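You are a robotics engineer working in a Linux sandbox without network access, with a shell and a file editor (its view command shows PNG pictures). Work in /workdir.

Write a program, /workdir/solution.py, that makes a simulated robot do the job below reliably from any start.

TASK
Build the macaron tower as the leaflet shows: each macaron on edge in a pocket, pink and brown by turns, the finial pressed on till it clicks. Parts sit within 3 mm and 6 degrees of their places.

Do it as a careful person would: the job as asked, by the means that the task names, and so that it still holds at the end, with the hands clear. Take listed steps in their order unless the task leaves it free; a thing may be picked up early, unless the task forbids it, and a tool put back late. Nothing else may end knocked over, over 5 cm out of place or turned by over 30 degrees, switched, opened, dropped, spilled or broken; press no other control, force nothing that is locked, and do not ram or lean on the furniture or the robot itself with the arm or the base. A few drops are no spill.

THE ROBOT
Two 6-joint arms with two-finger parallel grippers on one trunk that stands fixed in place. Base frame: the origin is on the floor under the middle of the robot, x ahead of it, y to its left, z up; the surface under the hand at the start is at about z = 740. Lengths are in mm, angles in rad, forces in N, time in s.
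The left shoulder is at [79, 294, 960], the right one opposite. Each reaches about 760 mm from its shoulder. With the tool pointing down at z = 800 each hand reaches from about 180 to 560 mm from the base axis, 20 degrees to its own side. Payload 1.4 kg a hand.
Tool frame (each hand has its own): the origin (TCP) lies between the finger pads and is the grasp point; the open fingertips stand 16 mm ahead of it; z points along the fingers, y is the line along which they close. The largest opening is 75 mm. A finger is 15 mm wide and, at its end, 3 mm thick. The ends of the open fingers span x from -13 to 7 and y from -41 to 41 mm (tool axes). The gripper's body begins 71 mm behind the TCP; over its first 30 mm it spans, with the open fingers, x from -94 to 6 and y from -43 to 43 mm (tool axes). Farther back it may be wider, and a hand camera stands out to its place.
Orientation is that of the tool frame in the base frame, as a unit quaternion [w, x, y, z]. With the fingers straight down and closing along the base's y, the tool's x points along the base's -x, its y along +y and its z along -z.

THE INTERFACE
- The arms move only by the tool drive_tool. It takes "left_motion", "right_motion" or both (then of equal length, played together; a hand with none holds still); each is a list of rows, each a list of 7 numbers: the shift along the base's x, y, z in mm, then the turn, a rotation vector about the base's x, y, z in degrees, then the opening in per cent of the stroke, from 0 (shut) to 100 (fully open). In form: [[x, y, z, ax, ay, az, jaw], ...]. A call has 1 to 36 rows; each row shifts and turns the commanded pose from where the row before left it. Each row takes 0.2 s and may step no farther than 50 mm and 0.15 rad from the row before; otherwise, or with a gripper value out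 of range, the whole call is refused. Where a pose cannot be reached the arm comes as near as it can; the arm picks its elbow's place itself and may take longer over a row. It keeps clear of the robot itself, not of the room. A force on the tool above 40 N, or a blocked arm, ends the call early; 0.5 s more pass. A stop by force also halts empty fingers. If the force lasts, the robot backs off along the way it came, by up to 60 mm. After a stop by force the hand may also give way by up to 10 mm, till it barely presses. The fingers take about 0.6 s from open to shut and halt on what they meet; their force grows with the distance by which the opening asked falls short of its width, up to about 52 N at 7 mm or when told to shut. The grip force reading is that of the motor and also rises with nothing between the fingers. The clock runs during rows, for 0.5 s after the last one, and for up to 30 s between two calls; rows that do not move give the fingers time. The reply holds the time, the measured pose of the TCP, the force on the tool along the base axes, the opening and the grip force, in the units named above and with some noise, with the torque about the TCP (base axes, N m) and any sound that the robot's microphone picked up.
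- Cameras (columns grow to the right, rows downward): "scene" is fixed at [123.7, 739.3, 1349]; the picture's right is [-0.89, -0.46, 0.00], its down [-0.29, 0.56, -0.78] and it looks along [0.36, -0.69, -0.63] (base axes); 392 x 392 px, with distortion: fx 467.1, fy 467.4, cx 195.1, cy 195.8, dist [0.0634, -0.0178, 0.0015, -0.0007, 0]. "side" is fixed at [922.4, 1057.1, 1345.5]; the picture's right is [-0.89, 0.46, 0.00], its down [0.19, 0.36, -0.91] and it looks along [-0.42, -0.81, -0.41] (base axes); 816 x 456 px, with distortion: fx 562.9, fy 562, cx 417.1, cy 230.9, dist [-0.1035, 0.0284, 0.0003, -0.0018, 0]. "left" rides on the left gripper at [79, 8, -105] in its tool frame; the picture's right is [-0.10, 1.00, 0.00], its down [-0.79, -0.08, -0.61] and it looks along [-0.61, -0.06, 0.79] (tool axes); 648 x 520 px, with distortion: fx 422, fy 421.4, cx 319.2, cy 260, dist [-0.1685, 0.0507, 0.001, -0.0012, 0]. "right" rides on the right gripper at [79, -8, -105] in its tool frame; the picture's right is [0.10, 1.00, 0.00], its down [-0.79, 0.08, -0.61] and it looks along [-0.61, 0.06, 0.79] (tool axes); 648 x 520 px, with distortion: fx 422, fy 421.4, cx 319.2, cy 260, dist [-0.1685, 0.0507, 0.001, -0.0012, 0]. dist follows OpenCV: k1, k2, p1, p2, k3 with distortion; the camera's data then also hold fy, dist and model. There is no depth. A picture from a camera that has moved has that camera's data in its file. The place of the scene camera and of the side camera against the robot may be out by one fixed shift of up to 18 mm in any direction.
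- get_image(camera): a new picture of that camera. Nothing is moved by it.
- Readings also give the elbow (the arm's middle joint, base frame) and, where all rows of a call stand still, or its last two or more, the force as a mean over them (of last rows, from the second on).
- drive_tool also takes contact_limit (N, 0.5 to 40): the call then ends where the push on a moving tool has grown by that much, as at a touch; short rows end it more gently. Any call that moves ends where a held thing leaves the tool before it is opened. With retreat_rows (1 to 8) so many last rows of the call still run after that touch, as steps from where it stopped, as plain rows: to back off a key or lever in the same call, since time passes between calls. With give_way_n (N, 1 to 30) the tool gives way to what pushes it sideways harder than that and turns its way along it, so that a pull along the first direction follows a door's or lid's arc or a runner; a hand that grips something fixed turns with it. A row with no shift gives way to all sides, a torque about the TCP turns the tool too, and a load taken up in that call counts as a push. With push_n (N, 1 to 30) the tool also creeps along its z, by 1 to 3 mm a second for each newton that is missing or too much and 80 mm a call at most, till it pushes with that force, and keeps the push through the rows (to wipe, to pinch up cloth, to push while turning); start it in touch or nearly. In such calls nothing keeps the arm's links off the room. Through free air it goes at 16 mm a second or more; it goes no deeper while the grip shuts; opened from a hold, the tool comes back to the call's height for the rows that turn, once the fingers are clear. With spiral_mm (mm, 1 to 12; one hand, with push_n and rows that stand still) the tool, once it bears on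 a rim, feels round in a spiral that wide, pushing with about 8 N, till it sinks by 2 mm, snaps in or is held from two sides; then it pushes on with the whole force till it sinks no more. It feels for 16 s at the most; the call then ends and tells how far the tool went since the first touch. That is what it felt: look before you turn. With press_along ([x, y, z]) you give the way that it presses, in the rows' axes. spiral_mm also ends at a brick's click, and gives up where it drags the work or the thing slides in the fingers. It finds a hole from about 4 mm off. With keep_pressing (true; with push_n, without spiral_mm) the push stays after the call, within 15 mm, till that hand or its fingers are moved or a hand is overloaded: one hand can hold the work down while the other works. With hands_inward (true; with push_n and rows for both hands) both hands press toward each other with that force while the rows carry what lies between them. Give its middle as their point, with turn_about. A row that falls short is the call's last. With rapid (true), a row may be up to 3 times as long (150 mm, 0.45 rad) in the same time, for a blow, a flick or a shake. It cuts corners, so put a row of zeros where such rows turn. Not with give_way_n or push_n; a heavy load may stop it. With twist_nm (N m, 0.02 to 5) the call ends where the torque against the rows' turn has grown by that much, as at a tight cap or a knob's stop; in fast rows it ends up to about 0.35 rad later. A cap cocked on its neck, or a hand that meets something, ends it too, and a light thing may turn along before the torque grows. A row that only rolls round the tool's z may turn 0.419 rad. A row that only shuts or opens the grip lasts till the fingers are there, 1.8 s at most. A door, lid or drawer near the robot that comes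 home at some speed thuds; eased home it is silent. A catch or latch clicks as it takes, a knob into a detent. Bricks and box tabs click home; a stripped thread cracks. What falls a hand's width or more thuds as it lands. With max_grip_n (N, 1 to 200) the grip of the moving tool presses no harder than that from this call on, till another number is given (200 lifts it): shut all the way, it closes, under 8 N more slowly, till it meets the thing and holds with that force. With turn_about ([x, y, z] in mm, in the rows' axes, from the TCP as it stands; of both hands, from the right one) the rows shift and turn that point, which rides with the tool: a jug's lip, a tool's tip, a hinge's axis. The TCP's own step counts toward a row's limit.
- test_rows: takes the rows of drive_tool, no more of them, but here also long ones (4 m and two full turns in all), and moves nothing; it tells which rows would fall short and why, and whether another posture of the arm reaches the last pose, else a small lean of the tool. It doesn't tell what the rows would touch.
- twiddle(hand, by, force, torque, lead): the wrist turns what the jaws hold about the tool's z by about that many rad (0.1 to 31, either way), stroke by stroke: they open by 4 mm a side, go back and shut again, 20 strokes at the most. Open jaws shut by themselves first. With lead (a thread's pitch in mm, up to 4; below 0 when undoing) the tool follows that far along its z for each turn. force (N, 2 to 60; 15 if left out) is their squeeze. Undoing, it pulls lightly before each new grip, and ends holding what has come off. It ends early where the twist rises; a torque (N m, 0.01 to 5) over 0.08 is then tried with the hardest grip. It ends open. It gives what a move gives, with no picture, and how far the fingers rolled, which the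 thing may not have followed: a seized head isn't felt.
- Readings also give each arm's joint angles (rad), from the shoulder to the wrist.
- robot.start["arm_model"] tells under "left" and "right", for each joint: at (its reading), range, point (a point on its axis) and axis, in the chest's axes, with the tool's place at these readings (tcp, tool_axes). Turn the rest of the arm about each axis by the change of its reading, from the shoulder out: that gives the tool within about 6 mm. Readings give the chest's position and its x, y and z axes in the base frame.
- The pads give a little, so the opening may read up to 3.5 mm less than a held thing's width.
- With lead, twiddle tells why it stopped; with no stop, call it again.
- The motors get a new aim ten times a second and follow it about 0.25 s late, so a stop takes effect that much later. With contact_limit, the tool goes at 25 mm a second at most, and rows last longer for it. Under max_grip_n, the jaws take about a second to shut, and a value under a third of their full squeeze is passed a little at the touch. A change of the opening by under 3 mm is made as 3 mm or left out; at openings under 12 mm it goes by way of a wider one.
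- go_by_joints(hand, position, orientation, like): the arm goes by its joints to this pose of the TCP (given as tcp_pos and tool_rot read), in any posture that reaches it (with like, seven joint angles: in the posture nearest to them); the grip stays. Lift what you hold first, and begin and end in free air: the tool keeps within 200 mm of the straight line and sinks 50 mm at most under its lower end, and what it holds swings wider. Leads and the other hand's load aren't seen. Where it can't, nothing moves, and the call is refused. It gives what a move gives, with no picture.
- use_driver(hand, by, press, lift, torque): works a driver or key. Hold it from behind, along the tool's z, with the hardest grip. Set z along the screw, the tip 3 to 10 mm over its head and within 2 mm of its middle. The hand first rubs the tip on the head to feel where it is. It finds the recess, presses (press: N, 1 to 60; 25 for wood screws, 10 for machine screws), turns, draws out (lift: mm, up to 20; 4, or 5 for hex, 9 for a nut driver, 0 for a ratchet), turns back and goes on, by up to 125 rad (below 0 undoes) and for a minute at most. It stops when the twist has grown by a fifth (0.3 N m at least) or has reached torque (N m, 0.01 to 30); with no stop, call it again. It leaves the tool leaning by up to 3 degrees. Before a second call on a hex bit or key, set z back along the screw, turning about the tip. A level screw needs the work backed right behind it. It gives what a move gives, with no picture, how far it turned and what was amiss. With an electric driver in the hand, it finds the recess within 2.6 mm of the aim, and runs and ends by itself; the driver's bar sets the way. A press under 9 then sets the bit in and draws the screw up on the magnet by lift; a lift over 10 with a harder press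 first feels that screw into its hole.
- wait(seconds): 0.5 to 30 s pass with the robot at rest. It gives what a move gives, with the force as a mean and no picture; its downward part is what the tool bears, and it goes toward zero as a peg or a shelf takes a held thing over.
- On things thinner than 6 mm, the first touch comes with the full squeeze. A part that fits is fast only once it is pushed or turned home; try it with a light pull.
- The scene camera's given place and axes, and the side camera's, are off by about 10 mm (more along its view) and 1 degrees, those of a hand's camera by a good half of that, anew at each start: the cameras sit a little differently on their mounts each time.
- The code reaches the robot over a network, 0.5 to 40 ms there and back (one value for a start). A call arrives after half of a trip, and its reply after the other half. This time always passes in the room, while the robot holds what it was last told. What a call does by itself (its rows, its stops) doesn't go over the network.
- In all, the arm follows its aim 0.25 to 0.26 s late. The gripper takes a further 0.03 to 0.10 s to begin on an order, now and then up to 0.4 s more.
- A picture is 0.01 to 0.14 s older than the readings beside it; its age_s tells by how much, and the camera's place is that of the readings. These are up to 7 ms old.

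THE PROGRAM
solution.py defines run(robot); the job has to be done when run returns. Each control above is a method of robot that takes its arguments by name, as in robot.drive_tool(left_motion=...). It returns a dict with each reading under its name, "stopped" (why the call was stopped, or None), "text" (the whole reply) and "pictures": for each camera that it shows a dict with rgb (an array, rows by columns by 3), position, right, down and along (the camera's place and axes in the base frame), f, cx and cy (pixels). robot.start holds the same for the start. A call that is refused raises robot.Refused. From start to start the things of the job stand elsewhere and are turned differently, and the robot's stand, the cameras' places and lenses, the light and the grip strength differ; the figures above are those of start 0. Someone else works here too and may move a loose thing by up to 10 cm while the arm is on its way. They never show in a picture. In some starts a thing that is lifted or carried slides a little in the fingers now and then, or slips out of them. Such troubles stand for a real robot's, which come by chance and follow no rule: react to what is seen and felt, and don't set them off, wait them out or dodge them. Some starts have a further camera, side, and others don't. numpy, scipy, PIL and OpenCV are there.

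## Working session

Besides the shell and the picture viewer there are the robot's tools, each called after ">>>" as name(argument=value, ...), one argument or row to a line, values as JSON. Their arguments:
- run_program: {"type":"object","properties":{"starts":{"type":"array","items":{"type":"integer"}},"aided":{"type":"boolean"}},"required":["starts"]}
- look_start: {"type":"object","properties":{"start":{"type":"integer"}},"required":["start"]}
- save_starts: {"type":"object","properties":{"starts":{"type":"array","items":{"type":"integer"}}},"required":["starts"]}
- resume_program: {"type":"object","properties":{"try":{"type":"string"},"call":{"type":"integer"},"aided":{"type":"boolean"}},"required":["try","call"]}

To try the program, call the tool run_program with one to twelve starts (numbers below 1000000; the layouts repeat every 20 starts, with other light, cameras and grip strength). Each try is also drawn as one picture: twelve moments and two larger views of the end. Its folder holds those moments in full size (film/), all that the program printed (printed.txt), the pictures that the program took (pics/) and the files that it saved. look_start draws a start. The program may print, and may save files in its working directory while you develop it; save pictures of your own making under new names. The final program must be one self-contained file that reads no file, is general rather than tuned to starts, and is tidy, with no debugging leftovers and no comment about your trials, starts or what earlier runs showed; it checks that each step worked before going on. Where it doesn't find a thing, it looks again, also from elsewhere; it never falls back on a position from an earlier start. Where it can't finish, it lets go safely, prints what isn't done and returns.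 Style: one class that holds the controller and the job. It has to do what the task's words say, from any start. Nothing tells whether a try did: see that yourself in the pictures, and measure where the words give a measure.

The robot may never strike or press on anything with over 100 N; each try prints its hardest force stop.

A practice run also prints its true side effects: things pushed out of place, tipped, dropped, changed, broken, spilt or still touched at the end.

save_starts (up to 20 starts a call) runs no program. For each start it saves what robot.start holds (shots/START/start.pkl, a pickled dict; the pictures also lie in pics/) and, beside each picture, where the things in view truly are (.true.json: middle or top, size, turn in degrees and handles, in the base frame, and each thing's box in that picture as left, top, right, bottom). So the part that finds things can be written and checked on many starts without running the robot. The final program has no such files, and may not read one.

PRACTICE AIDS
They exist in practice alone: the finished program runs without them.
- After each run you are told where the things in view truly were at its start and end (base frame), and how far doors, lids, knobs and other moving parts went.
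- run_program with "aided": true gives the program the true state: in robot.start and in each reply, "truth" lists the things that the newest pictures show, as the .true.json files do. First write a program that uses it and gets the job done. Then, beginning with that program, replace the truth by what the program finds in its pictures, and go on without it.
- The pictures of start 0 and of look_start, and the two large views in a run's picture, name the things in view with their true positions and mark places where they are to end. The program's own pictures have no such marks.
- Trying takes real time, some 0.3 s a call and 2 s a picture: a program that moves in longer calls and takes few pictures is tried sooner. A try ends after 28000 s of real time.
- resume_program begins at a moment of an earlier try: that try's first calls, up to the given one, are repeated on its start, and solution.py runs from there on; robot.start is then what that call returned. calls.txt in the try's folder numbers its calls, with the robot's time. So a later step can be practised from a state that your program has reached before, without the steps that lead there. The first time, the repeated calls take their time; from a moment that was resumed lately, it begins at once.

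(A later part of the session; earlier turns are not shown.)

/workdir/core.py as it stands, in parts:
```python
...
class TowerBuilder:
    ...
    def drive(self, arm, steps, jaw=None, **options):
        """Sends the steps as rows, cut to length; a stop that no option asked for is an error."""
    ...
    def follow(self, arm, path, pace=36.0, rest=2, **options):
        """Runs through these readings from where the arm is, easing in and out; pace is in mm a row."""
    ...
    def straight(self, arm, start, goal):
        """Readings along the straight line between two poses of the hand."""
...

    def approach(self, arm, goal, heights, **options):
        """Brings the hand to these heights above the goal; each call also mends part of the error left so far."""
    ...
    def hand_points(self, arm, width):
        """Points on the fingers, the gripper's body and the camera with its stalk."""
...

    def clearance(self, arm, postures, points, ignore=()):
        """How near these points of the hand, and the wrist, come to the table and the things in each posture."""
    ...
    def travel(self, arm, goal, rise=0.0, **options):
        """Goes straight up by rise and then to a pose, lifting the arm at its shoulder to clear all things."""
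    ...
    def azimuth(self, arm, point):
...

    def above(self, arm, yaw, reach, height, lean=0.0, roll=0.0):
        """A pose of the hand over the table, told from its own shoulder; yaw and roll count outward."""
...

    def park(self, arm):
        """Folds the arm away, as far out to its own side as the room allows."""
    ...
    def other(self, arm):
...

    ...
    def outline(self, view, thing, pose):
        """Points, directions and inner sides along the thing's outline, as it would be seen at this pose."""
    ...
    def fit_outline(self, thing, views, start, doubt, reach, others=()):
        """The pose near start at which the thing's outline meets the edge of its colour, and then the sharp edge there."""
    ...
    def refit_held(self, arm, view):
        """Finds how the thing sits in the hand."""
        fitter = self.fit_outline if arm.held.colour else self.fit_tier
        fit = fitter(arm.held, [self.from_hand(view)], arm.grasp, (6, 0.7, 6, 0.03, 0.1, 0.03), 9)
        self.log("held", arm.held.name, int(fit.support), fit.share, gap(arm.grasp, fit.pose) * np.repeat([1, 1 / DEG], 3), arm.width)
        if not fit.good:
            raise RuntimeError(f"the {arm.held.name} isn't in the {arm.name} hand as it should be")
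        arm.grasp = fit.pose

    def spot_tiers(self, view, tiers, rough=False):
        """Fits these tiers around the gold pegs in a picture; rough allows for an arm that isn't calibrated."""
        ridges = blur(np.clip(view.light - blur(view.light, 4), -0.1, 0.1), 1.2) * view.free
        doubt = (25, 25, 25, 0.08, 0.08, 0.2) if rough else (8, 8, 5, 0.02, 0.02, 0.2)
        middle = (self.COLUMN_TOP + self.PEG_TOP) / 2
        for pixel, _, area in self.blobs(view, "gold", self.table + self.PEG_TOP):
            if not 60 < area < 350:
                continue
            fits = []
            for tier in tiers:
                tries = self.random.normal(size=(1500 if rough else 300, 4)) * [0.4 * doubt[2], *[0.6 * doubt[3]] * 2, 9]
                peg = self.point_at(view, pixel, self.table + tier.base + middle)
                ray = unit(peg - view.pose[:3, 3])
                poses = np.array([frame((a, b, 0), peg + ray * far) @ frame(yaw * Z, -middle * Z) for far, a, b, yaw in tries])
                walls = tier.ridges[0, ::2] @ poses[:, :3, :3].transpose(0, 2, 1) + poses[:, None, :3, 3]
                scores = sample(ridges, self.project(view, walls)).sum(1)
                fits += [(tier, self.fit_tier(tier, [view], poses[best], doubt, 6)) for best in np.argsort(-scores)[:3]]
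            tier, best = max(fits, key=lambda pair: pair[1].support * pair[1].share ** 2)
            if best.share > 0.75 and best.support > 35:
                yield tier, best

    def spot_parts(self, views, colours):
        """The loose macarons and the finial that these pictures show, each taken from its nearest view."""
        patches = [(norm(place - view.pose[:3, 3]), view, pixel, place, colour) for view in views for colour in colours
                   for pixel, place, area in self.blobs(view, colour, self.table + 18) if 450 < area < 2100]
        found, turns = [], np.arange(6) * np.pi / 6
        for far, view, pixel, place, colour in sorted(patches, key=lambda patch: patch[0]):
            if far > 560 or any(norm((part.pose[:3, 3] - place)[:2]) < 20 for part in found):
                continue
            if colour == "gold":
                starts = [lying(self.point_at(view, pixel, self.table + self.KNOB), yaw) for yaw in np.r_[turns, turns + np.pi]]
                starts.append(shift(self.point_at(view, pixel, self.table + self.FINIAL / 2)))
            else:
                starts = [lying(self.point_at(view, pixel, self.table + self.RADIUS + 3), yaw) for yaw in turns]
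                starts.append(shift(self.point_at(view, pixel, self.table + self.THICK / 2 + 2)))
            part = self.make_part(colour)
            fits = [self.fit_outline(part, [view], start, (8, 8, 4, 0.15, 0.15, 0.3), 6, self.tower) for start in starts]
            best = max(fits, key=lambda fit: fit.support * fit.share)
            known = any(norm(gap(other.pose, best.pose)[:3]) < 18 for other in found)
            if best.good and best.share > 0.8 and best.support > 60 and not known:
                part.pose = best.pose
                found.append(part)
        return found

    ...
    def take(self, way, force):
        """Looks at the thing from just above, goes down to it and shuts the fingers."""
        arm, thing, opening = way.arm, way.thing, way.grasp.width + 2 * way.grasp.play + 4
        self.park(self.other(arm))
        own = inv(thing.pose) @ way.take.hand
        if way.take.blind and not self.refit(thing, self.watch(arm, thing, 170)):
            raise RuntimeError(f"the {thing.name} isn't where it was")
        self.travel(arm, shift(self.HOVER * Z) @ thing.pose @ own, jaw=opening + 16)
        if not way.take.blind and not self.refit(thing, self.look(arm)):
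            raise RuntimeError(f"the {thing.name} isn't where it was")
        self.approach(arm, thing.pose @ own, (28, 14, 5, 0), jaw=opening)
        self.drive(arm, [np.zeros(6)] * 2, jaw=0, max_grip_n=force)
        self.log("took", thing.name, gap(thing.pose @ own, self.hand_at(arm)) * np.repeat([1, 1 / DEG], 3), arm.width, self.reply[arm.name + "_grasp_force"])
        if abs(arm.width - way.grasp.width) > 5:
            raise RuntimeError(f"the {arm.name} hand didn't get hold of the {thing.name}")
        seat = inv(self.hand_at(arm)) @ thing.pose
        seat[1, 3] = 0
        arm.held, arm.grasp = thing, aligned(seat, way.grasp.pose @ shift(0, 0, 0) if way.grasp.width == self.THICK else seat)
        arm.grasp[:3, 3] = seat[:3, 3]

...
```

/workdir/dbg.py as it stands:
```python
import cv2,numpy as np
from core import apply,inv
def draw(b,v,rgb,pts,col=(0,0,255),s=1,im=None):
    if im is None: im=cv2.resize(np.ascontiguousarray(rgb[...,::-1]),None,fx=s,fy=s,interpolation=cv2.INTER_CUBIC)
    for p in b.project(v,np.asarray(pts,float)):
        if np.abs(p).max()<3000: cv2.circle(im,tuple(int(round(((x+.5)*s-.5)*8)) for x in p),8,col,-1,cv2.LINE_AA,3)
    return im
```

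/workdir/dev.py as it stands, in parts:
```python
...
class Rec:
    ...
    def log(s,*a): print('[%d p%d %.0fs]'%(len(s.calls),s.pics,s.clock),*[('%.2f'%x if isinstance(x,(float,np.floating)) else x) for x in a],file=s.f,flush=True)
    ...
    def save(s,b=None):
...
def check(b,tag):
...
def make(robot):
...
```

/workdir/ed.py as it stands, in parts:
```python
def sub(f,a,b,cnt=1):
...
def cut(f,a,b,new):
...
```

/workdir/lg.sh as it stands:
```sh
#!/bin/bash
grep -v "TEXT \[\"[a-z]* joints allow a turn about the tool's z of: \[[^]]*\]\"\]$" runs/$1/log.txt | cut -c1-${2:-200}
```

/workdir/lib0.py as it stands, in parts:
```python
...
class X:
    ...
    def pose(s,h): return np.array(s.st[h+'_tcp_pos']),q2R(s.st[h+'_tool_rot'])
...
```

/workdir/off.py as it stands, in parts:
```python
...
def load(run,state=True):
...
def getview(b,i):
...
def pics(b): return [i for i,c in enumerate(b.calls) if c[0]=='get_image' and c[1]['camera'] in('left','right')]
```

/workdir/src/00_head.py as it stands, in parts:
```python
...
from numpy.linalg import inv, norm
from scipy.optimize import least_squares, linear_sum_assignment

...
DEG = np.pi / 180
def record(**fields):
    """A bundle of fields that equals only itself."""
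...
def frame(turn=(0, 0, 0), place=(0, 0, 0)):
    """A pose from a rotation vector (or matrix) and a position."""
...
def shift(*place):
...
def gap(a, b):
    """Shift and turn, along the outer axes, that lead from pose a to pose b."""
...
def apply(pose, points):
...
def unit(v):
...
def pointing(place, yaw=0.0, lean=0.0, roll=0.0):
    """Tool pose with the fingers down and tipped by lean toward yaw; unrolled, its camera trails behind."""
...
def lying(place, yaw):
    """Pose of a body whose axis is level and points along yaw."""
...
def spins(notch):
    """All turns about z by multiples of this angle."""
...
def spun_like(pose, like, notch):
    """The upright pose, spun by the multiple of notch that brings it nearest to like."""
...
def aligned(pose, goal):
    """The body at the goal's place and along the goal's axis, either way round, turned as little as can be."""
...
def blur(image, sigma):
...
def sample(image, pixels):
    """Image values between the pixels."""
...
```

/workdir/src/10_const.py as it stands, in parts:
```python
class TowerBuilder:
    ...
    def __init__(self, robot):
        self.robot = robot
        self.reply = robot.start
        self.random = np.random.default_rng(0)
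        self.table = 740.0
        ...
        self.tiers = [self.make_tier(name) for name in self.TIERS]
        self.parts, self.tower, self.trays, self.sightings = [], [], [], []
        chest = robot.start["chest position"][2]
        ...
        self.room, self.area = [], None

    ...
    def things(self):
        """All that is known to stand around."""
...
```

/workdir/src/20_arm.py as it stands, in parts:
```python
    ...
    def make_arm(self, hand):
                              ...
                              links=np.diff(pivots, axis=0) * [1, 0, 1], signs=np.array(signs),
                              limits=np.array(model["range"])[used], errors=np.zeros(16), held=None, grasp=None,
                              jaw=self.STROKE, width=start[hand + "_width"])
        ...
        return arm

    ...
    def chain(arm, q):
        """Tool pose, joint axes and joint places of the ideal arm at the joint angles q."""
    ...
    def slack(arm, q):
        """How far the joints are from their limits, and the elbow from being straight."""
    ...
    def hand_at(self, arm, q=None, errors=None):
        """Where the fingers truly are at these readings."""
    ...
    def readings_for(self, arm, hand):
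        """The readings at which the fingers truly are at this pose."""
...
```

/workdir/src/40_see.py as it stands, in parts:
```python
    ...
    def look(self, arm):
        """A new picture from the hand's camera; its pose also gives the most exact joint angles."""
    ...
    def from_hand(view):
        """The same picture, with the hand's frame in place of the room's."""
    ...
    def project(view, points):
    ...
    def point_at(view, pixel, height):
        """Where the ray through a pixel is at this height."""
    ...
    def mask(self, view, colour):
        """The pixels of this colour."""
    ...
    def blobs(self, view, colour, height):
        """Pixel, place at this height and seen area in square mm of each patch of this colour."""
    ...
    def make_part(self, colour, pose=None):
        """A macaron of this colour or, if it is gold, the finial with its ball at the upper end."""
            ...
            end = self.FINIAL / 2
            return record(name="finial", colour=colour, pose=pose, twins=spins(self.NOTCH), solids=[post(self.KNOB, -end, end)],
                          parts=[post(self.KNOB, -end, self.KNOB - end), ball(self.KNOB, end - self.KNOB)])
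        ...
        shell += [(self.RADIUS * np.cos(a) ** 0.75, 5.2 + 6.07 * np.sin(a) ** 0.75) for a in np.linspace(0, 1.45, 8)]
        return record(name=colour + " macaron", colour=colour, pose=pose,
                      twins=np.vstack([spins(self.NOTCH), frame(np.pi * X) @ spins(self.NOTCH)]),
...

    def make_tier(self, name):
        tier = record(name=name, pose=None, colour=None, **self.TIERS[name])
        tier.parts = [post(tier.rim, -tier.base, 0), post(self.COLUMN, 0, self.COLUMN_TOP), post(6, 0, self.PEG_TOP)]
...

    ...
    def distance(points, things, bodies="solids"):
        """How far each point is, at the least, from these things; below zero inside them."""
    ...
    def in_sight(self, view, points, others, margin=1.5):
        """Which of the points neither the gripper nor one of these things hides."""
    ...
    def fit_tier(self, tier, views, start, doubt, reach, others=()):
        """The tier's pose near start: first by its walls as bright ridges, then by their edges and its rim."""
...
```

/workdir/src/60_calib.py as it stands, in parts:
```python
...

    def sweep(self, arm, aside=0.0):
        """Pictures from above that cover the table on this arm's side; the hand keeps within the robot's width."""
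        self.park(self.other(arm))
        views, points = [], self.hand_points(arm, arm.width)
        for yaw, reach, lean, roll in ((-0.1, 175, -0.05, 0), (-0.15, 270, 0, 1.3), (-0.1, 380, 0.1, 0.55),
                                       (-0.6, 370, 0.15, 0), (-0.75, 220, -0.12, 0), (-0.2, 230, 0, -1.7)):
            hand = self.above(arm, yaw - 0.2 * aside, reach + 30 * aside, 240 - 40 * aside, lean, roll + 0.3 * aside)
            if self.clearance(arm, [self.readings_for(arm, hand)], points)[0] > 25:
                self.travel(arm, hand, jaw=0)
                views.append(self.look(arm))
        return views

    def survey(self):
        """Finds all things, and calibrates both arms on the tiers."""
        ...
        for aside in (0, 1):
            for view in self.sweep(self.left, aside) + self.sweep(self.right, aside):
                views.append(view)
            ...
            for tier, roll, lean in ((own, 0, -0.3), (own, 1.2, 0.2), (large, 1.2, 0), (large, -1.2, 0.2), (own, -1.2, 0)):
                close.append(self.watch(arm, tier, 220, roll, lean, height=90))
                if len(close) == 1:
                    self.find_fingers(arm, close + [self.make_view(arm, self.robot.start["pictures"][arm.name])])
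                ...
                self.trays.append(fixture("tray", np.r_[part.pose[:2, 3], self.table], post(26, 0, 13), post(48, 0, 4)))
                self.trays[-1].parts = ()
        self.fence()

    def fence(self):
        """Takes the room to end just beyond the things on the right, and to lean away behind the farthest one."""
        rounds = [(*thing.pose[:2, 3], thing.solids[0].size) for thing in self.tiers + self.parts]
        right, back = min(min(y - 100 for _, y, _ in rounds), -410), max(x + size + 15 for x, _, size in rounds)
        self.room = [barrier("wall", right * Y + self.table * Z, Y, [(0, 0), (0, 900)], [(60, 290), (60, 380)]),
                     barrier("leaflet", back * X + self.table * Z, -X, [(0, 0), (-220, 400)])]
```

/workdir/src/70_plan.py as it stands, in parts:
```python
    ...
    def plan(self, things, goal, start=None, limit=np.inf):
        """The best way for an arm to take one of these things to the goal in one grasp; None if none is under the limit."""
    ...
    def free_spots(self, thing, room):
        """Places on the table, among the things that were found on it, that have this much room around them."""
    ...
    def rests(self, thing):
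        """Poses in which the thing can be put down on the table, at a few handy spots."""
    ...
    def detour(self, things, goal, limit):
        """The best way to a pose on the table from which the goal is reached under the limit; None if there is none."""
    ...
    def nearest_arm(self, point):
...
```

```bash
cd /workdir && cat > src/50_find.py <<'E'
    # ---------------------------------------------------------------- finding things

    def watch(self, arm, thing, far=230.0, roll=0.0, lean=-0.1, height=60.0):
        """Takes a picture from about that far off the thing, near this roll and lean; None where the arm can't."""
        self.park(self.other(arm))
        point, others = thing.pose[:3, 3], [other for other in self.things if other is not thing]
        sight, points = arm.eye[:3, :3] @ unit(np.array([0, -0.2, 1])), self.hand_points(arm, arm.width)
        options = itertools.product(np.arange(-0.6, 0.9, 0.1), np.arange(0, 200, 35), np.arange(-1.8, 1.9, 0.3))
        for tip, more, turn in sorted(options, key=lambda o: (o[0] / 0.2) ** 2 + (o[1] / 70) ** 2 + 4 * abs(o[2] - roll)):
            hand = pointing(point, self.azimuth(arm, point) + turn, lean + tip) @ shift(-arm.eye[:3, 3] - (far + more) * sight)
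            q = self.readings_for(arm, hand)
            ray = point + unit(apply(hand, arm.eye[:3, 3]) - point) * np.arange(40, far, 8)[:, None]
            if (self.slack(arm, q) > 0.08 and hand[2, 3] > self.table + height and self.clearance(arm, [q], points)[0] > 25
                    and self.distance(ray, others, "parts").min() > 8):
                self.travel(arm, hand)
                return self.look(arm)
        return None

    def refit(self, thing, view, doubt=(8, 8, 6, 0.02, 0.02, 0.1)):
        """Brings a thing's pose up to date from a picture, if it is about where it was."""
        others = [other for other in self.things if other is not thing]
        fit = (self.fit_outline if thing.colour else self.fit_tier)(thing, [view], thing.pose, doubt, 9, others)
        self.log("refit", thing.name, int(fit.support), fit.share, gap(thing.pose, fit.pose) * np.repeat([1, 1 / DEG], 3))
        if fit.good:
            self.set_pose(thing, fit.pose)
        return fit.good

    def set_pose(self, thing, pose):
        """Notes a thing's new pose; the tower moves as one."""
        change = pose @ inv(thing.pose)
        for member in self.tower if thing in self.tower else [thing]:
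            member.pose = change @ member.pose

    def confirm(self, thing, view):
        """Brings a thing's pose up to date from a picture; that it has left its place is an error."""
        if view and self.refit(thing, view):
            return
        before = thing.pose
        if not view or thing.colour or not self.respot(thing, view):
            self.lose(thing)
        if thing in self.missing or norm(gap(before, thing.pose)[:3]) > 16:
            raise RuntimeError(f"the {thing.name} isn't where it was")

    def lose(self, thing):
        """Notes that a thing has to be looked for."""
        self.missing.append(thing)
        if thing.colour:
            self.parts = [part for part in self.parts if part is not thing]
            self.tower = [member for member in self.tower if member is not thing]

    def refit_held(self, arm, view):
        """Finds how the thing sits in the hand, where it may have slid."""
        fitter = self.fit_outline if arm.held.colour else self.fit_tier
        for slid in (0 * Z, 10 * Z, 10 * X, -10 * X):
            fit = fitter(arm.held, [self.from_hand(view)], shift(slid) @ arm.grasp, (6, 0.7, 6, 0.03, 0.1, 0.06), 9)
            self.log("held", arm.held.name, int(fit.support), fit.share, gap(arm.grasp, fit.pose) * np.repeat([1, 1 / DEG], 3), arm.width)
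            if fit.good:
                arm.grasp = fit.pose
                return
        raise RuntimeError(f"the {arm.held.name} isn't in the {arm.name} hand as it should be")

    def spot_tiers(self, view, tiers, rough=False):
        """Fits these tiers around the gold pegs in a picture; rough allows for an arm that isn't calibrated."""
        ridges = blur(np.clip(view.light - blur(view.light, 4), -0.1, 0.1), 1.2) * view.free
        doubt = (25, 25, 25, 0.08, 0.08, 0.2) if rough else (8, 8, 5, 0.02, 0.02, 0.2)
        middle = (self.COLUMN_TOP + self.PEG_TOP) / 2
        heights = [(tier.pose[2, 3] if tier in self.tower else self.table + tier.base) + middle for tier in tiers]
        for pixel, _, area in self.blobs(view, "gold", np.mean(heights)):
            if not 50 < area < 400:
                continue
            fits = []
            for tier, height in zip(tiers, heights):
                tries = self.random.normal(size=(1500 if rough else 500, 4)) * [0.4 * doubt[2], *[0.6 * doubt[3]] * 2, 9]
                peg = self.point_at(view, pixel, height)
                ray = unit(peg - view.pose[:3, 3])
                poses = np.array([frame((a, b, 0), peg + ray * far) @ frame(yaw * Z, -middle * Z) for far, a, b, yaw in tries])
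                walls = tier.ridges[0, ::2] @ poses[:, :3, :3].transpose(0, 2, 1) + poses[:, None, :3, 3]
                scores = sample(ridges, self.project(view, walls)).sum(1)
                fits += [(tier, self.fit_tier(tier, [view], poses[best], doubt, 6)) for best in np.argsort(-scores)[:3]]
            tier, best = max(fits, key=lambda pair: pair[1].support * pair[1].share ** 2)
            self.log("spot", tier.name, int(best.support), best.share, best.pose[:3, 3]) if not rough else 0
            if best.share > (0.5 if tier in self.tower else 0.75) and best.support > 30:
                yield tier, best

    def respot(self, tier, view):
        """Looks for a tier all over a picture; the macarons on the tower tell which of its pockets is which."""
        def likeness(pose):
            change = pose @ inv(tier.pose)
            seated = [member for member in self.tower if member.colour] if tier in self.tower else []
            tops = [self.project(view, apply(change, [member.pose[:3, 3] + 10 * Z])) for member in seated]
            hits = sum(sample(self.mask(view, member.colour) * np.float32(1), top)[0] for member, top in zip(seated, tops))
            return hits - norm(gap(tier.pose, pose)[3:]) / 4

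        for _, fit in self.spot_tiers(view, [tier]):
            before = tier.pose
            self.set_pose(tier, max(fit.pose @ spins(tier.pitch), key=likeness))
            if self.refit(tier, view):
                return True
            self.set_pose(tier, before)
        return False

    def spot_parts(self, views, colours):
        """The loose macarons and the finial that these pictures show, each taken from its nearest view."""
        patches = [(norm(place - view.pose[:3, 3]), view, pixel, place, colour) for view in views for colour in colours
                   for pixel, place, area in self.blobs(view, colour, self.table + 18) if 450 < area < 2100 + 700 * len(self.tower)]
        found, turns = [], np.arange(6) * np.pi / 6
        for far, view, pixel, place, colour in sorted(patches, key=lambda patch: patch[0]):
            if far > 560 or any(norm((part.pose[:3, 3] - place)[:2]) < 20 for part in found):
                continue
            starts, plates = [], [tier.pose[2, 3] + 6 for tier in self.tiers
                                  if norm((self.point_at(view, pixel, tier.pose[2, 3] + 20) - tier.pose[:3, 3])[:2]) < tier.rim]
            for level in [self.table + 2 * (colour != "gold")] + plates:
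                radius, length = (self.KNOB, self.FINIAL) if colour == "gold" else (self.RADIUS, self.THICK)
                starts += [lying(self.point_at(view, pixel, level + radius), yaw)
                           for yaw in (np.r_[turns, turns + np.pi] if colour == "gold" else turns)]
                starts.append(shift(self.point_at(view, pixel, level + length / 2)))
            part = self.make_part(colour)
            fits = [self.fit_outline(part, [view], start, (8, 8, 4, 0.15, 0.15, 0.3), 6, self.tower) for start in starts]
            best = max(fits, key=lambda fit: fit.support * fit.share)
            known = any(norm(gap(other.pose, best.pose)[:3]) < 18 for other in found + self.tower if other.colour)
            if best.good and best.share > 0.8 and best.support > 55 and not known:
                part.pose = best.pose
                found.append(part)
        return found

    def restock(self, view):
        """Replaces what is known of the loose parts by what a picture shows of them."""
        found = self.spot_parts([view], self.COUNTS)
        for part in [part for part in self.parts if part not in self.tower]:
            middle, others = part.pose[None, :3, 3], [other for other in self.things if other is not part]
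            colour = sample(blur(self.mask(view, part.colour) * np.float32(1), 5), self.project(view, middle))[0]
            gone = colour < 0.05 and self.in_sight(view, middle, others, 8)[0] and norm(middle - view.pose[:3, 3]) < 400
            if gone or any(norm(middle - new.pose[:3, 3]) < 20 for new in found):
                self.parts.remove(part)
        self.parts += found

    def lookouts(self, thing):
        """Pictures of the place where a thing was, from several sides, and then of the whole table."""
        near = self.nearest_arm(thing.pose[:3, 3])
        for arm, roll in ((near, 0), (near, 1.3), (self.other(near), 0), (near, -1.3)):
            yield self.watch(arm, thing, 290, roll, height=100)
        for aside, arm in itertools.product((0, 1), (near, self.other(near))):
            yield from self.sweep(arm, aside)

    def search(self, thing):
        """Looks for a tier, or for as many parts of a colour as the job needs; tells whether it found them."""
        for view in filter(None, self.lookouts(thing)):
            if not thing.colour and self.respot(thing, view):
                return True
            self.restock(view)
            if thing.colour and len(self.of_colour(thing.colour)) >= self.COUNTS[thing.colour]:
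                return True
        return False

    def of_colour(self, colour):
        return [part for part in self.parts if part.colour == colour]

E
cat > src/75_handle.py <<'E'
    # ---------------------------------------------------------------- handling

    def take(self, way):
        """Looks at the thing from just above, goes down to it and shuts the fingers."""
        arm, thing, opening = way.arm, way.thing, way.grasp.width + 2 * way.grasp.play
        self.log("WAY", arm.name, thing.name, thing.pose[:3, 3], way.cost, way.grasp.width, way.take.postures[0], way.put.postures[0], way.take.blind, way.put.blind)
        self.park(self.other(arm))
        own = inv(thing.pose) @ way.take.hand
        if way.take.blind:
            self.confirm(thing, self.watch(arm, thing, 170))
        self.travel(arm, shift(self.HOVER * Z) @ thing.pose @ own, jaw=opening + 20)
        if not way.take.blind:
            self.confirm(thing, self.look(arm))
        self.approach(arm, thing.pose @ own, (28, 14, 5, 0), jaw=opening + 2)
        self.drive(arm, [np.zeros(6)] * 2, jaw=0, max_grip_n=thing.grip)
        self.log("took", thing.name, gap(thing.pose @ own, self.hand_at(arm)) * np.repeat([1, 1 / DEG], 3), arm.width, self.reply[arm.name + "_grasp_force"])
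        arm.held, arm.origin = thing, self.hand_at(arm)
        arm.grasp = inv(arm.origin) @ thing.pose
        arm.grasp[1, 3] = 0
        if not -5 < arm.width - way.grasp.width < 3:
            self.let_go(arm)
            self.lose(thing)
            raise RuntimeError(f"the {arm.name} hand didn't get hold of the {thing.name}")

    def let_go(self, arm, play=EASE):
        """Opens the fingers a little and goes straight up."""
        hand = self.hand_at(arm)
        self.set_pose(arm.held, hand @ arm.grasp)
        arm.held = None
        self.drive(arm, [np.zeros(6)], jaw=arm.width + 2 * play + 2)
        self.follow(arm, self.straight(arm, hand, shift(self.HOVER * Z) @ hand), pace=14, rest=0)

    def aim(self, way):
        """The pose of the hand, near the planned one, at which what it holds is at the goal."""
        held = way.put.hand @ way.arm.grasp
        goal = spun_like(way.goal, held, way.thing.notch) if way.thing in self.tiers else aligned(held, way.goal)
        return goal @ inv(way.arm.grasp)

    def steer(self, way, tier=None):
        """Mends the aim by a picture of the held thing and of the tier on which its goal lies."""
        view = self.look(way.arm)
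        if tier:
            before = tier.pose
            self.confirm(tier, view)
            way.goal, way.put.hand = (tier.pose @ inv(before) @ pose for pose in (way.goal, way.put.hand))
        self.refit_held(way.arm, view)
        return self.aim(way)

    def carry(self, way, aside=0.0):
        """Takes the thing and brings it over its goal, or that far to the side of it."""
        self.take(way)
        self.travel(way.arm, shift(self.HOVER * Z) @ self.aim(way) @ shift(aside * Y), rise=30)

    def relocate(self, way):
        """Puts a thing down somewhere else on the table and looks how it has come to rest."""
        self.carry(way)
        self.approach(way.arm, self.steer(way), (20, 8, 3, 0, -1.5))
        self.let_go(way.arm, 6)
        if not self.refit(way.thing, self.look(way.arm), (6, 6, 4, 0.1, 0.1, 0.1)):
            self.lose(way.thing)

    def route(self, things, goal, limit=30.0):
        """The way that takes one of these things to the goal; None after one was only put where it is easier to get."""
        way = self.plan(things, goal, limit=limit)
        if way and way.cost < 10:
            return way
        step = self.detour(things, goal, way.cost - 3 if way else limit)
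        if not way and not step:
            step = next(filter(None, (self.plan(things, rest, limit=limit) for rest in self.rests(things[0]))), None)
        if not way and not step:
            raise RuntimeError(f"no hand can bring a {things[0].name} to its place")
        if not step:
            return way
        self.relocate(step)
        return None

    def recover(self):
        """After a trouble: puts back what the hands hold, lifts them clear and looks for what is missing."""
        for arm in self.arms:
            thing, hand = arm.held, self.hand_at(arm)
            if thing and arm.width < 12:
                thing.pose, arm.held = shift(*hand[:2, 3], self.table + 20), None
                self.lose(thing)
            elif thing:
                self.travel(arm, shift(self.HOVER * Z) @ arm.origin, rise=20)
                self.approach(arm, arm.origin, (20, 10, 5, 1))
                self.let_go(arm, 5)
            elif self.clearance(arm, [arm.q], self.hand_points(arm, arm.width))[0] < 10:
                self.follow(arm, self.straight(arm, hand, shift(30 * Z) @ hand), pace=14)
        while self.missing:
            thing = self.missing.pop()
            if not self.search(thing):
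                print(f"The {thing.name} wasn't found again.")

E
cat > src/80_job.py <<'E'
    # ---------------------------------------------------------------- the job

    def seat(self, tier, pocket):
        """The pose of a macaron in this pocket."""
        return tier.pose @ frame(pocket * tier.pitch * Z) @ lying((tier.ring, 0, self.RADIUS), 0)

    def sits(self, macaron, tier, pocket):
        """Whether the macaron stands in this pocket, for all that a picture can tell."""
        offset = inv(self.seat(tier, pocket)) @ macaron.pose
        return norm(offset[:3, 3]) < 5 and norm(offset[:2, 2]) < 8 * DEG

    def centre(self, tier):
        """Slides the large tier over the table to where both arms can work on it."""
        self.tower = self.tower or [tier]
        here, macarons = tier.pose[:3, 3], [part.pose[0, 3] for part in self.parts if part.colour != "gold"]
        others = [other for other in self.things if other not in self.tower]
        spots = self.free_spots(tier, tier.rim + 25)
        spots = spots[spots[:, 0] > max(315, min(macarons) + 50)]
        strain = np.maximum(norm(spots - self.left.base, axis=1) - 25, norm(spots - self.right.base, axis=1))
        for spot in spots[np.argsort(strain)][:40]:
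            if norm((spot - here)[:2]) < 25:
                break
            room = self.distance(np.linspace((*here[:2], self.table + 2), spot + 2 * Z, 30), others)
            way = room.min() > min(tier.rim + 12, room[0] - 1) and self.plan([tier], shift(spot + tier.base * Z) @ frame(tier.pose[:3, :3]))
            if way:
                self.take(way)
                self.follow(way.arm, self.straight(way.arm, self.hand_at(way.arm), way.put.hand), pace=14)
                self.let_go(way.arm, 10)
                view = self.look(way.arm)
                if not self.respot(tier, view):
                    self.lose(tier)
                return False
        return True

    def fill(self, tier):
        """Stands a macaron in the hardest of the tier's empty pockets; true once all are filled."""
        empty = [k for k in range(tier.pockets) if not any(part.colour and self.sits(part, tier, k) for part in self.tower)]
        if not empty:
            return True
        loose = {k: [part for part in self.of_colour(tier.colours[k % len(tier.colours)]) if part not in self.tower] for k in empty}
        ways = {k: self.plan(loose[k], self.seat(tier, k), limit=30) for k in empty if loose[k]}
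        if not ways:
            raise RuntimeError(f"a macaron for the {tier.name} is missing")
        pocket = max(ways, key=lambda k: ways[k].cost if ways[k] else -1)
        way = self.route(loose[pocket], self.seat(tier, pocket))
        if way:
            self.stand(way, tier, pocket)
        return False

    def stand(self, way, tier, pocket):
        """Lowers a macaron into its pocket, and checks that it stands there."""
        arm, macaron = way.arm, way.thing
        self.carry(way)
        self.approach(arm, self.steer(way, tier), (26, 17, 14))
        self.approach(arm, self.steer(way, tier), (10, 6, 3, 0.5))
        self.let_go(arm)
        view = self.look(arm)
        before = tier.pose
        self.confirm(tier, view)
        macaron.pose = tier.pose @ inv(before) @ macaron.pose
        if not self.refit(macaron, view, (4, 4, 4, 0.1, 0.1, 0.1)):
            self.lose(macaron)
        self.log("RESULT", (inv(self.seat(tier, pocket)) @ macaron.pose)[:3, 3] * [-1, 1, 1], (inv(self.seat(tier, pocket)) @ macaron.pose)[:2, 2] / DEG)
        if macaron in self.missing or not self.sits(macaron, tier, pocket):
            raise RuntimeError(f"the {macaron.name} doesn't stand in its pocket")
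        macaron.pose = self.seat(tier, pocket)
        self.tower.append(macaron)

    def insist(self, step, *arguments):
        """Repeats a step till it is done, recovering from what goes wrong on the way."""
        troubles = 0
        for _ in range(40):
            try:
                self.recover()
                if step(*arguments):
                    return
            except RuntimeError as trouble:
                self.log("TROUBLE", trouble)
                troubles += 1
                if troubles > 6:
                    raise
        raise RuntimeError("the step never came to an end")

E
python3 - <<'E'
from ed import *
f='src/10_const.py'
sub(f,"self.parts, self.tower, self.trays, self.sightings = [], [], [], []","self.parts, self.tower, self.trays, self.missing, self.sightings = [], [], [], [], []")
f='src/20_arm.py'
sub(f,"held=None, grasp=None,","held=None, grasp=None, origin=None,")
f='src/40_see.py'
sub(f,'record(name="finial", colour=colour, pose=pose,','record(name="finial", colour=colour, pose=pose, grip=60,')
sub(f,'record(name=colour + " macaron", colour=colour, pose=pose,','record(name=colour + " macaron", colour=colour, pose=pose, grip=3,')
sub(f,'record(name=name, pose=None, colour=None,','record(name=name, pose=None, colour=None, grip=60,')
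f='src/60_calib.py'
cut(f,"    def sweep","    def survey",'''    def sweep(self, arm, aside=0.0):
        """Pictures from above that cover the table on this arm's side; the hand keeps within the robot's width."""
        self.park(self.other(arm))
        points = self.hand_points(arm, arm.width)
        for yaw, reach, lean, roll in ((-0.1, 175, -0.05, 0), (-0.15, 270, 0, 1.3), (-0.1, 380, 0.1, 0.55),
                                       (-0.6, 370, 0.15, 0), (-0.75, 220, -0.12, 0), (-0.2, 230, 0, -1.7)):
            hand = self.above(arm, yaw - 0.2 * aside, reach + 30 * aside, 240 - 40 * aside, lean, roll + 0.3 * aside)
            if self.clearance(arm, [self.readings_for(arm, hand)], points)[0] > 25:
                self.travel(arm, hand, jaw=0)
                yield self.look(arm)

''')
sub(f,"self.sweep(self.left, aside) + self.sweep(self.right, aside)","itertools.chain(self.sweep(self.left, aside), self.sweep(self.right, aside))")
sub(f,"""                close.append(self.watch(arm, tier, 220, roll, lean, height=90))
""","""                view = self.watch(arm, tier, 220, roll, lean, height=90)
                if not view:
                    continue
                close.append(view)
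""")
sub(f,"""                self.trays[-1].parts = ()
        self.fence()
""","""                self.trays[-1].parts = ()
        self.fence()
        places = np.array([thing.pose[:2, 3] for thing in self.tiers + self.parts], np.float32)
        self.area = cv2.convexHull(places)
        for colour, count in self.COUNTS.items():
            if len(self.of_colour(colour)) < count:
                near = (self.of_colour(colour) or self.tiers)[-1]
                self.lose(self.make_part(colour, near.pose))
""")
sub('src/00_head.py',", linear_sum_assignment","")
E
cat > e7.py <<'E'
def run(robot):
    R,b=make(robot)
    try:
        b.survey()
        b.log(len(b.parts),[t.pose[:3,3] for t in b.tiers],b.table,[m.name for m in b.missing])
        check(b,'survey')
        b.insist(b.centre,b.tiers[0])
        b.log('tower',b.tiers[0].pose[:3,3])
        check(b,'centre')
    except Exception: b.log(traceback.format_exc()); print('EXC')
    finally: R.save(b)
E
./mk.sh dev.py e7.py; python3 -c "import core"
```

```text
(no output)
```

>>> run_program(
  starts=[6,13],
)

```text
start 6: the program ran to its end; ended at 142 s after 62 calls; force stops 0; side effects: none; picture: runs/016_start6/film.png
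truly, at the start (base frame, mm): large tier middle [566.0, -49.0, 785.0], turned -87.0 degrees; pink macaron middle [355.0, 124.0, 765.0], turned -89.0 degrees; brown macaron middle [411.0, 125.0, 765.0], turned -89.0 degrees; pink macaron middle [354.0, 190.0, 765.0], turned -89.0 degrees; brown macaron middle [410.0, 191.0, 765.0], turned -89.0 degrees; pink macaron middle [353.0, 256.0, 765.0], turned -89.0 degrees; brown macaron middle [409.0, 257.0, 765.0], turned -89.0 degrees; pink macaron middle [351.0, 322.0, 765.0], turned -89.0 degrees; brown macaron middle [407.0, 323.0, 765.0], turned -89.0 degrees; medium tier middle [565.0, 217.0, 774.0], turned 102.0 degrees; green macaron middle [448.0, -379.0, 765.0], turned -79.0 degrees; green macaron middle [435.0, -314.0, 765.0], turned -79.0 degrees; green macaron middle [423.0, -249.0, 765.0], turned -79.0 degrees; green macaron middle [393.0, -390.0, 765.0], turned -79.0 degrees; green macaron middle [380.0, -325.0, 765.0], turned -79.0 degrees; green macaron middle [368.0, -260.0, 765.0], turned -79.0 degrees
truly, at the end (base frame, mm): large tier middle [414.0, -52.0, 785.0], turned -41.0 degrees; pink macaron middle [355.0, 124.0, 765.0], turned -89.0 degrees; brown macaron middle [411.0, 125.0, 765.0], turned -89.0 degrees; pink macaron middle [354.0, 190.0, 765.0], turned -89.0 degrees; brown macaron middle [410.0, 191.0, 765.0], turned -89.0 degrees; pink macaron middle [353.0, 256.0, 765.0], turned -89.0 degrees; brown macaron middle [409.0, 257.0, 765.0], turned -89.0 degrees; pink macaron middle [351.0, 322.0, 765.0], turned -89.0 degrees; brown macaron middle [407.0, 323.0, 765.0], turned -89.0 degrees; medium tier middle [565.0, 217.0, 774.0], turned 102.0 degrees; green macaron middle [448.0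, -379.0, 765.0], turned -79.0 degrees; green macaron middle [435.0, -314.0, 765.0], turned -79.0 degrees; green macaron middle [423.0, -249.0, 765.0], turned -79.0 degrees; green macaron middle [393.0, -390.0, 765.0], turned -79.0 degrees; green macaron middle [380.0, -325.0, 765.0], turned -79.0 degrees; green macaron middle [368.0, -260.0, 765.0], turned -79.0 degrees

start 13: the program ran to its end; ended at 150 s after 62 calls; force stops 0; side effects: none; picture: runs/016_start13/film.png
truly, at the start (base frame, mm): large tier middle [462.0, -101.0, 785.0], turned -89.0 degrees; pink macaron middle [319.0, 66.0, 765.0], turned -85.0 degrees; brown macaron middle [375.0, 71.0, 765.0], turned -85.0 degrees; pink macaron middle [313.0, 131.0, 765.0], turned -85.0 degrees; brown macaron middle [369.0, 137.0, 765.0], turned -85.0 degrees; pink macaron middle [307.0, 197.0, 765.0], turned -85.0 degrees; brown macaron middle [362.0, 202.0, 765.0], turned -85.0 degrees; pink macaron middle [300.0, 263.0, 765.0], turned -85.0 degrees; brown macaron middle [356.0, 268.0, 765.0], turned -85.0 degrees; medium tier middle [523.0, 158.0, 774.0], turned 161.0 degrees; green macaron middle [347.0, -423.0, 765.0], turned -93.0 degrees; green macaron middle [350.0, -357.0, 765.0], turned -93.0 degrees; green macaron middle [353.0, -291.0, 765.0], turned -93.0 degrees; green macaron middle [291.0, -420.0, 765.0], turned -93.0 degrees; green macaron middle [294.0, -354.0, 765.0], turned -93.0 degrees; green macaron middle [297.0, -288.0, 765.0], turned -93.0 degrees
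truly, at the end (base frame, mm): large tier middle [348.0, -109.0, 785.0], turned -148.0 degrees; pink macaron middle [319.0, 66.0, 765.0], turned -85.0 degrees; brown macaron middle [375.0, 71.0, 765.0], turned -85.0 degrees; pink macaron middle [313.0, 131.0, 765.0], turned -85.0 degrees; brown macaron middle [369.0, 137.0, 765.0], turned -85.0 degrees; pink macaron middle [307.0, 197.0, 765.0], turned -85.0 degrees; brown macaron middle [362.0, 202.0, 765.0], turned -85.0 degrees; pink macaron middle [300.0, 263.0, 765.0], turned -85.0 degrees; brown macaron middle [356.0, 268.0, 765.0], turned -85.0 degrees; medium tier middle [523.0, 158.0, 774.0], turned 161.0 degrees; green macaron middle [347.0, -423.0, 765.0], turned -93.0 degrees; green macaron middle [350.0, -357.0, 765.0], turned -93.0 degrees; green macaron middle [353.0, -291.0, 765.0], turned -93.0 degrees; green macaron middle [291.0, -420.0, 765.0], turned -93.0 degrees; green macaron middle [294.0, -354.0, 765.0], turned -93.0 degrees; green macaron middle [297.0, -288.0, 765.0], turned -93.0 degrees
```

```bash
cd /workdir; for r in 016_start6 016_start13; do ./lg.sh $r 250 | tail -n +12; ls -l --time-style=full-iso runs/$r | grep -E "solution|log" | cut -c30-; done
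```

```text
[50 p22 107s] cal [1.7  1.8  2.68 3.18 5.51 0.95 3.96 4.55 3.21 1.56 3.27 2.82 1.56 0.78 1.81 0.99 1.27]
[50 p22 107s] 19 [array([561.66, -44.57, 767.69]), array([559.49, 220.78, 745.69]), array([ 596.34, -533.43,  745.69])] 741.69 []
[50 p22 107s] WAY right large tier [561.66 -44.57 767.69] 3.80 22.00 [0.3  1.14 0.86 0.98 1.19 1.91] [0.4  0.88 1.36 1.02 1.18 1.18] False False
[53 p23 128s] refit large tier 144 0.99 [ 0.4  -2.15 -2.84  1.09  0.4   0.02]
[58 p23 134s] took large tier [ 0.65  0.42 -0.96  0.34 -0.1  -0.13] 21.80 58.80
[62 p24 142s] spot large tier 135 0.97 [409.1  -49.09 767.89]
[62 p24 142s] refit large tier 135 0.97 [ 0.01  0.01 -0.   -0.03  0.01 -0.  ]
[62 p24 142s] tower [409.1  -49.08 767.89]
1554 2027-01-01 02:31:14.674411180 +0000 log.txt
3315 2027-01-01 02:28:41.465361494 +0000 solution.py
[50 p22 110s] cal [1.07 1.91 3.16 1.05 2.22 1.64 1.74 3.54 1.88 4.51 1.8  1.76 2.15 3.33 2.64 2.83 1.36 1.41 1.97 1.1  2.73 2.49 1.74]
[50 p22 110s] 21 [array([ 460.72, -106.7 ,  767.41]), array([526.7 , 150.18, 745.41]), array([ 632.62, -544.49,  745.41])] 741.41 []
[50 p22 110s] WAY right large tier [ 460.72 -106.7   767.41] 0.06 22.00 [ 0.55  0.86  1.27  0.99  1.57 -1.12] [ 0.61  0.58  1.77  0.78  1.56 -0.  ] False False
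[53 p23 135s] refit large tier 128 1.00 [-1.15  1.41 -0.89  0.04  0.28 -0.01]
[58 p23 141s] took large tier [-0.8  -0.07  0.37 -0.25  0.16  0.39] 21.40 52.90
[62 p24 150s] spot large tier 124 1.00 [ 347.07 -112.04  768.38]
[62 p24 150s] refit large tier 124 1.00 [-0. -0.  0. -0. -0. -0.]
[62 p24 150s] tower [ 347.07 -112.05  768.38]
1622 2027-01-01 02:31:26.270411604 +0000 log.txt
3315 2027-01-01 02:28:45.511483152 +0000 solution.py
```

```bash
cd /workdir && cat > t19.py <<'E'
from off import *
for run in sys.argv[1:]:
    b=load(run); print(run)
    for c in b.COUNTS:
        P=b.of_colour(c)
        if len(P)!=b.COUNTS[c] or c=='gold':
            for p in P: print('  ',p.name,p.pose[:3,3].round(),p.pose[:3,2])
E
python3 t19.py 016_start6 016_start13
```

```text
016_start6
   yellow macaron [ 474. -235.  767.] [ 0.98  0.19 -0.01]
   yellow macaron [ 487. -300.  766.] [ 0.98  0.18 -0.01]
   yellow macaron [ 501. -365.  763.] [ 0.99  0.17 -0.01]
   yellow macaron [ 784. -140.  767.] [0.78 0.62 0.03]
   finial [ 696. -327.  747.] [-1.    0.08  0.02]
016_start13
   pink macaron [321.  61. 764.] [ 1.    0.06 -0.03]
   pink macaron [306. 260. 764.] [1.   0.08 0.03]
   pink macaron [311. 194. 765.] [1.   0.08 0.02]
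   pink macaron [316. 127. 766.] [ 1.    0.06 -0.01]
   pink macaron [311. 213. 764.] [ 0.98 -0.19  0.05]
   yellow macaron [ 408. -302.  766.] [0.69 0.59 0.43]
   yellow macaron [ 401. -364.  765.] [-1.    0.06  0.02]
   yellow macaron [ 398. -430.  764.] [ 1.   -0.06 -0.02]
   yellow macaron [ 716. -131.  765.] [-0.83  0.54  0.1 ]
   yellow macaron [ 744. -146.  766.] [-0.95  0.3   0.09]
   finial [ 502. -445.  742.] [ 0.56 -0.83 -0.03]
```

```bash
cd /workdir && cat > t20.py <<'E'
from off import *
from dbg import draw
b=load(sys.argv[1]); ims=[]
for i in [pics(b)[int(k)] for k in sys.argv[2:]]:
    v=getview(b,i); im=None
    for p in b.parts: im=draw(b,v,v.rgb,b.outline(v,p,p.pose)[0][::3],im=im) if (inv(v.pose)@p.pose)[2,3]>50 else im
    ims.append(im if im is not None else v.rgb[...,::-1])
while len(ims)%2: ims.append(0*ims[0])
cv2.imwrite('v/a.jpg',np.vstack([np.hstack(ims[k:k+2]) for k in range(0,len(ims),2)]),[1,88])
E
python3 t20.py 016_start13 7 8 9 13
```

```text
(no output)
```

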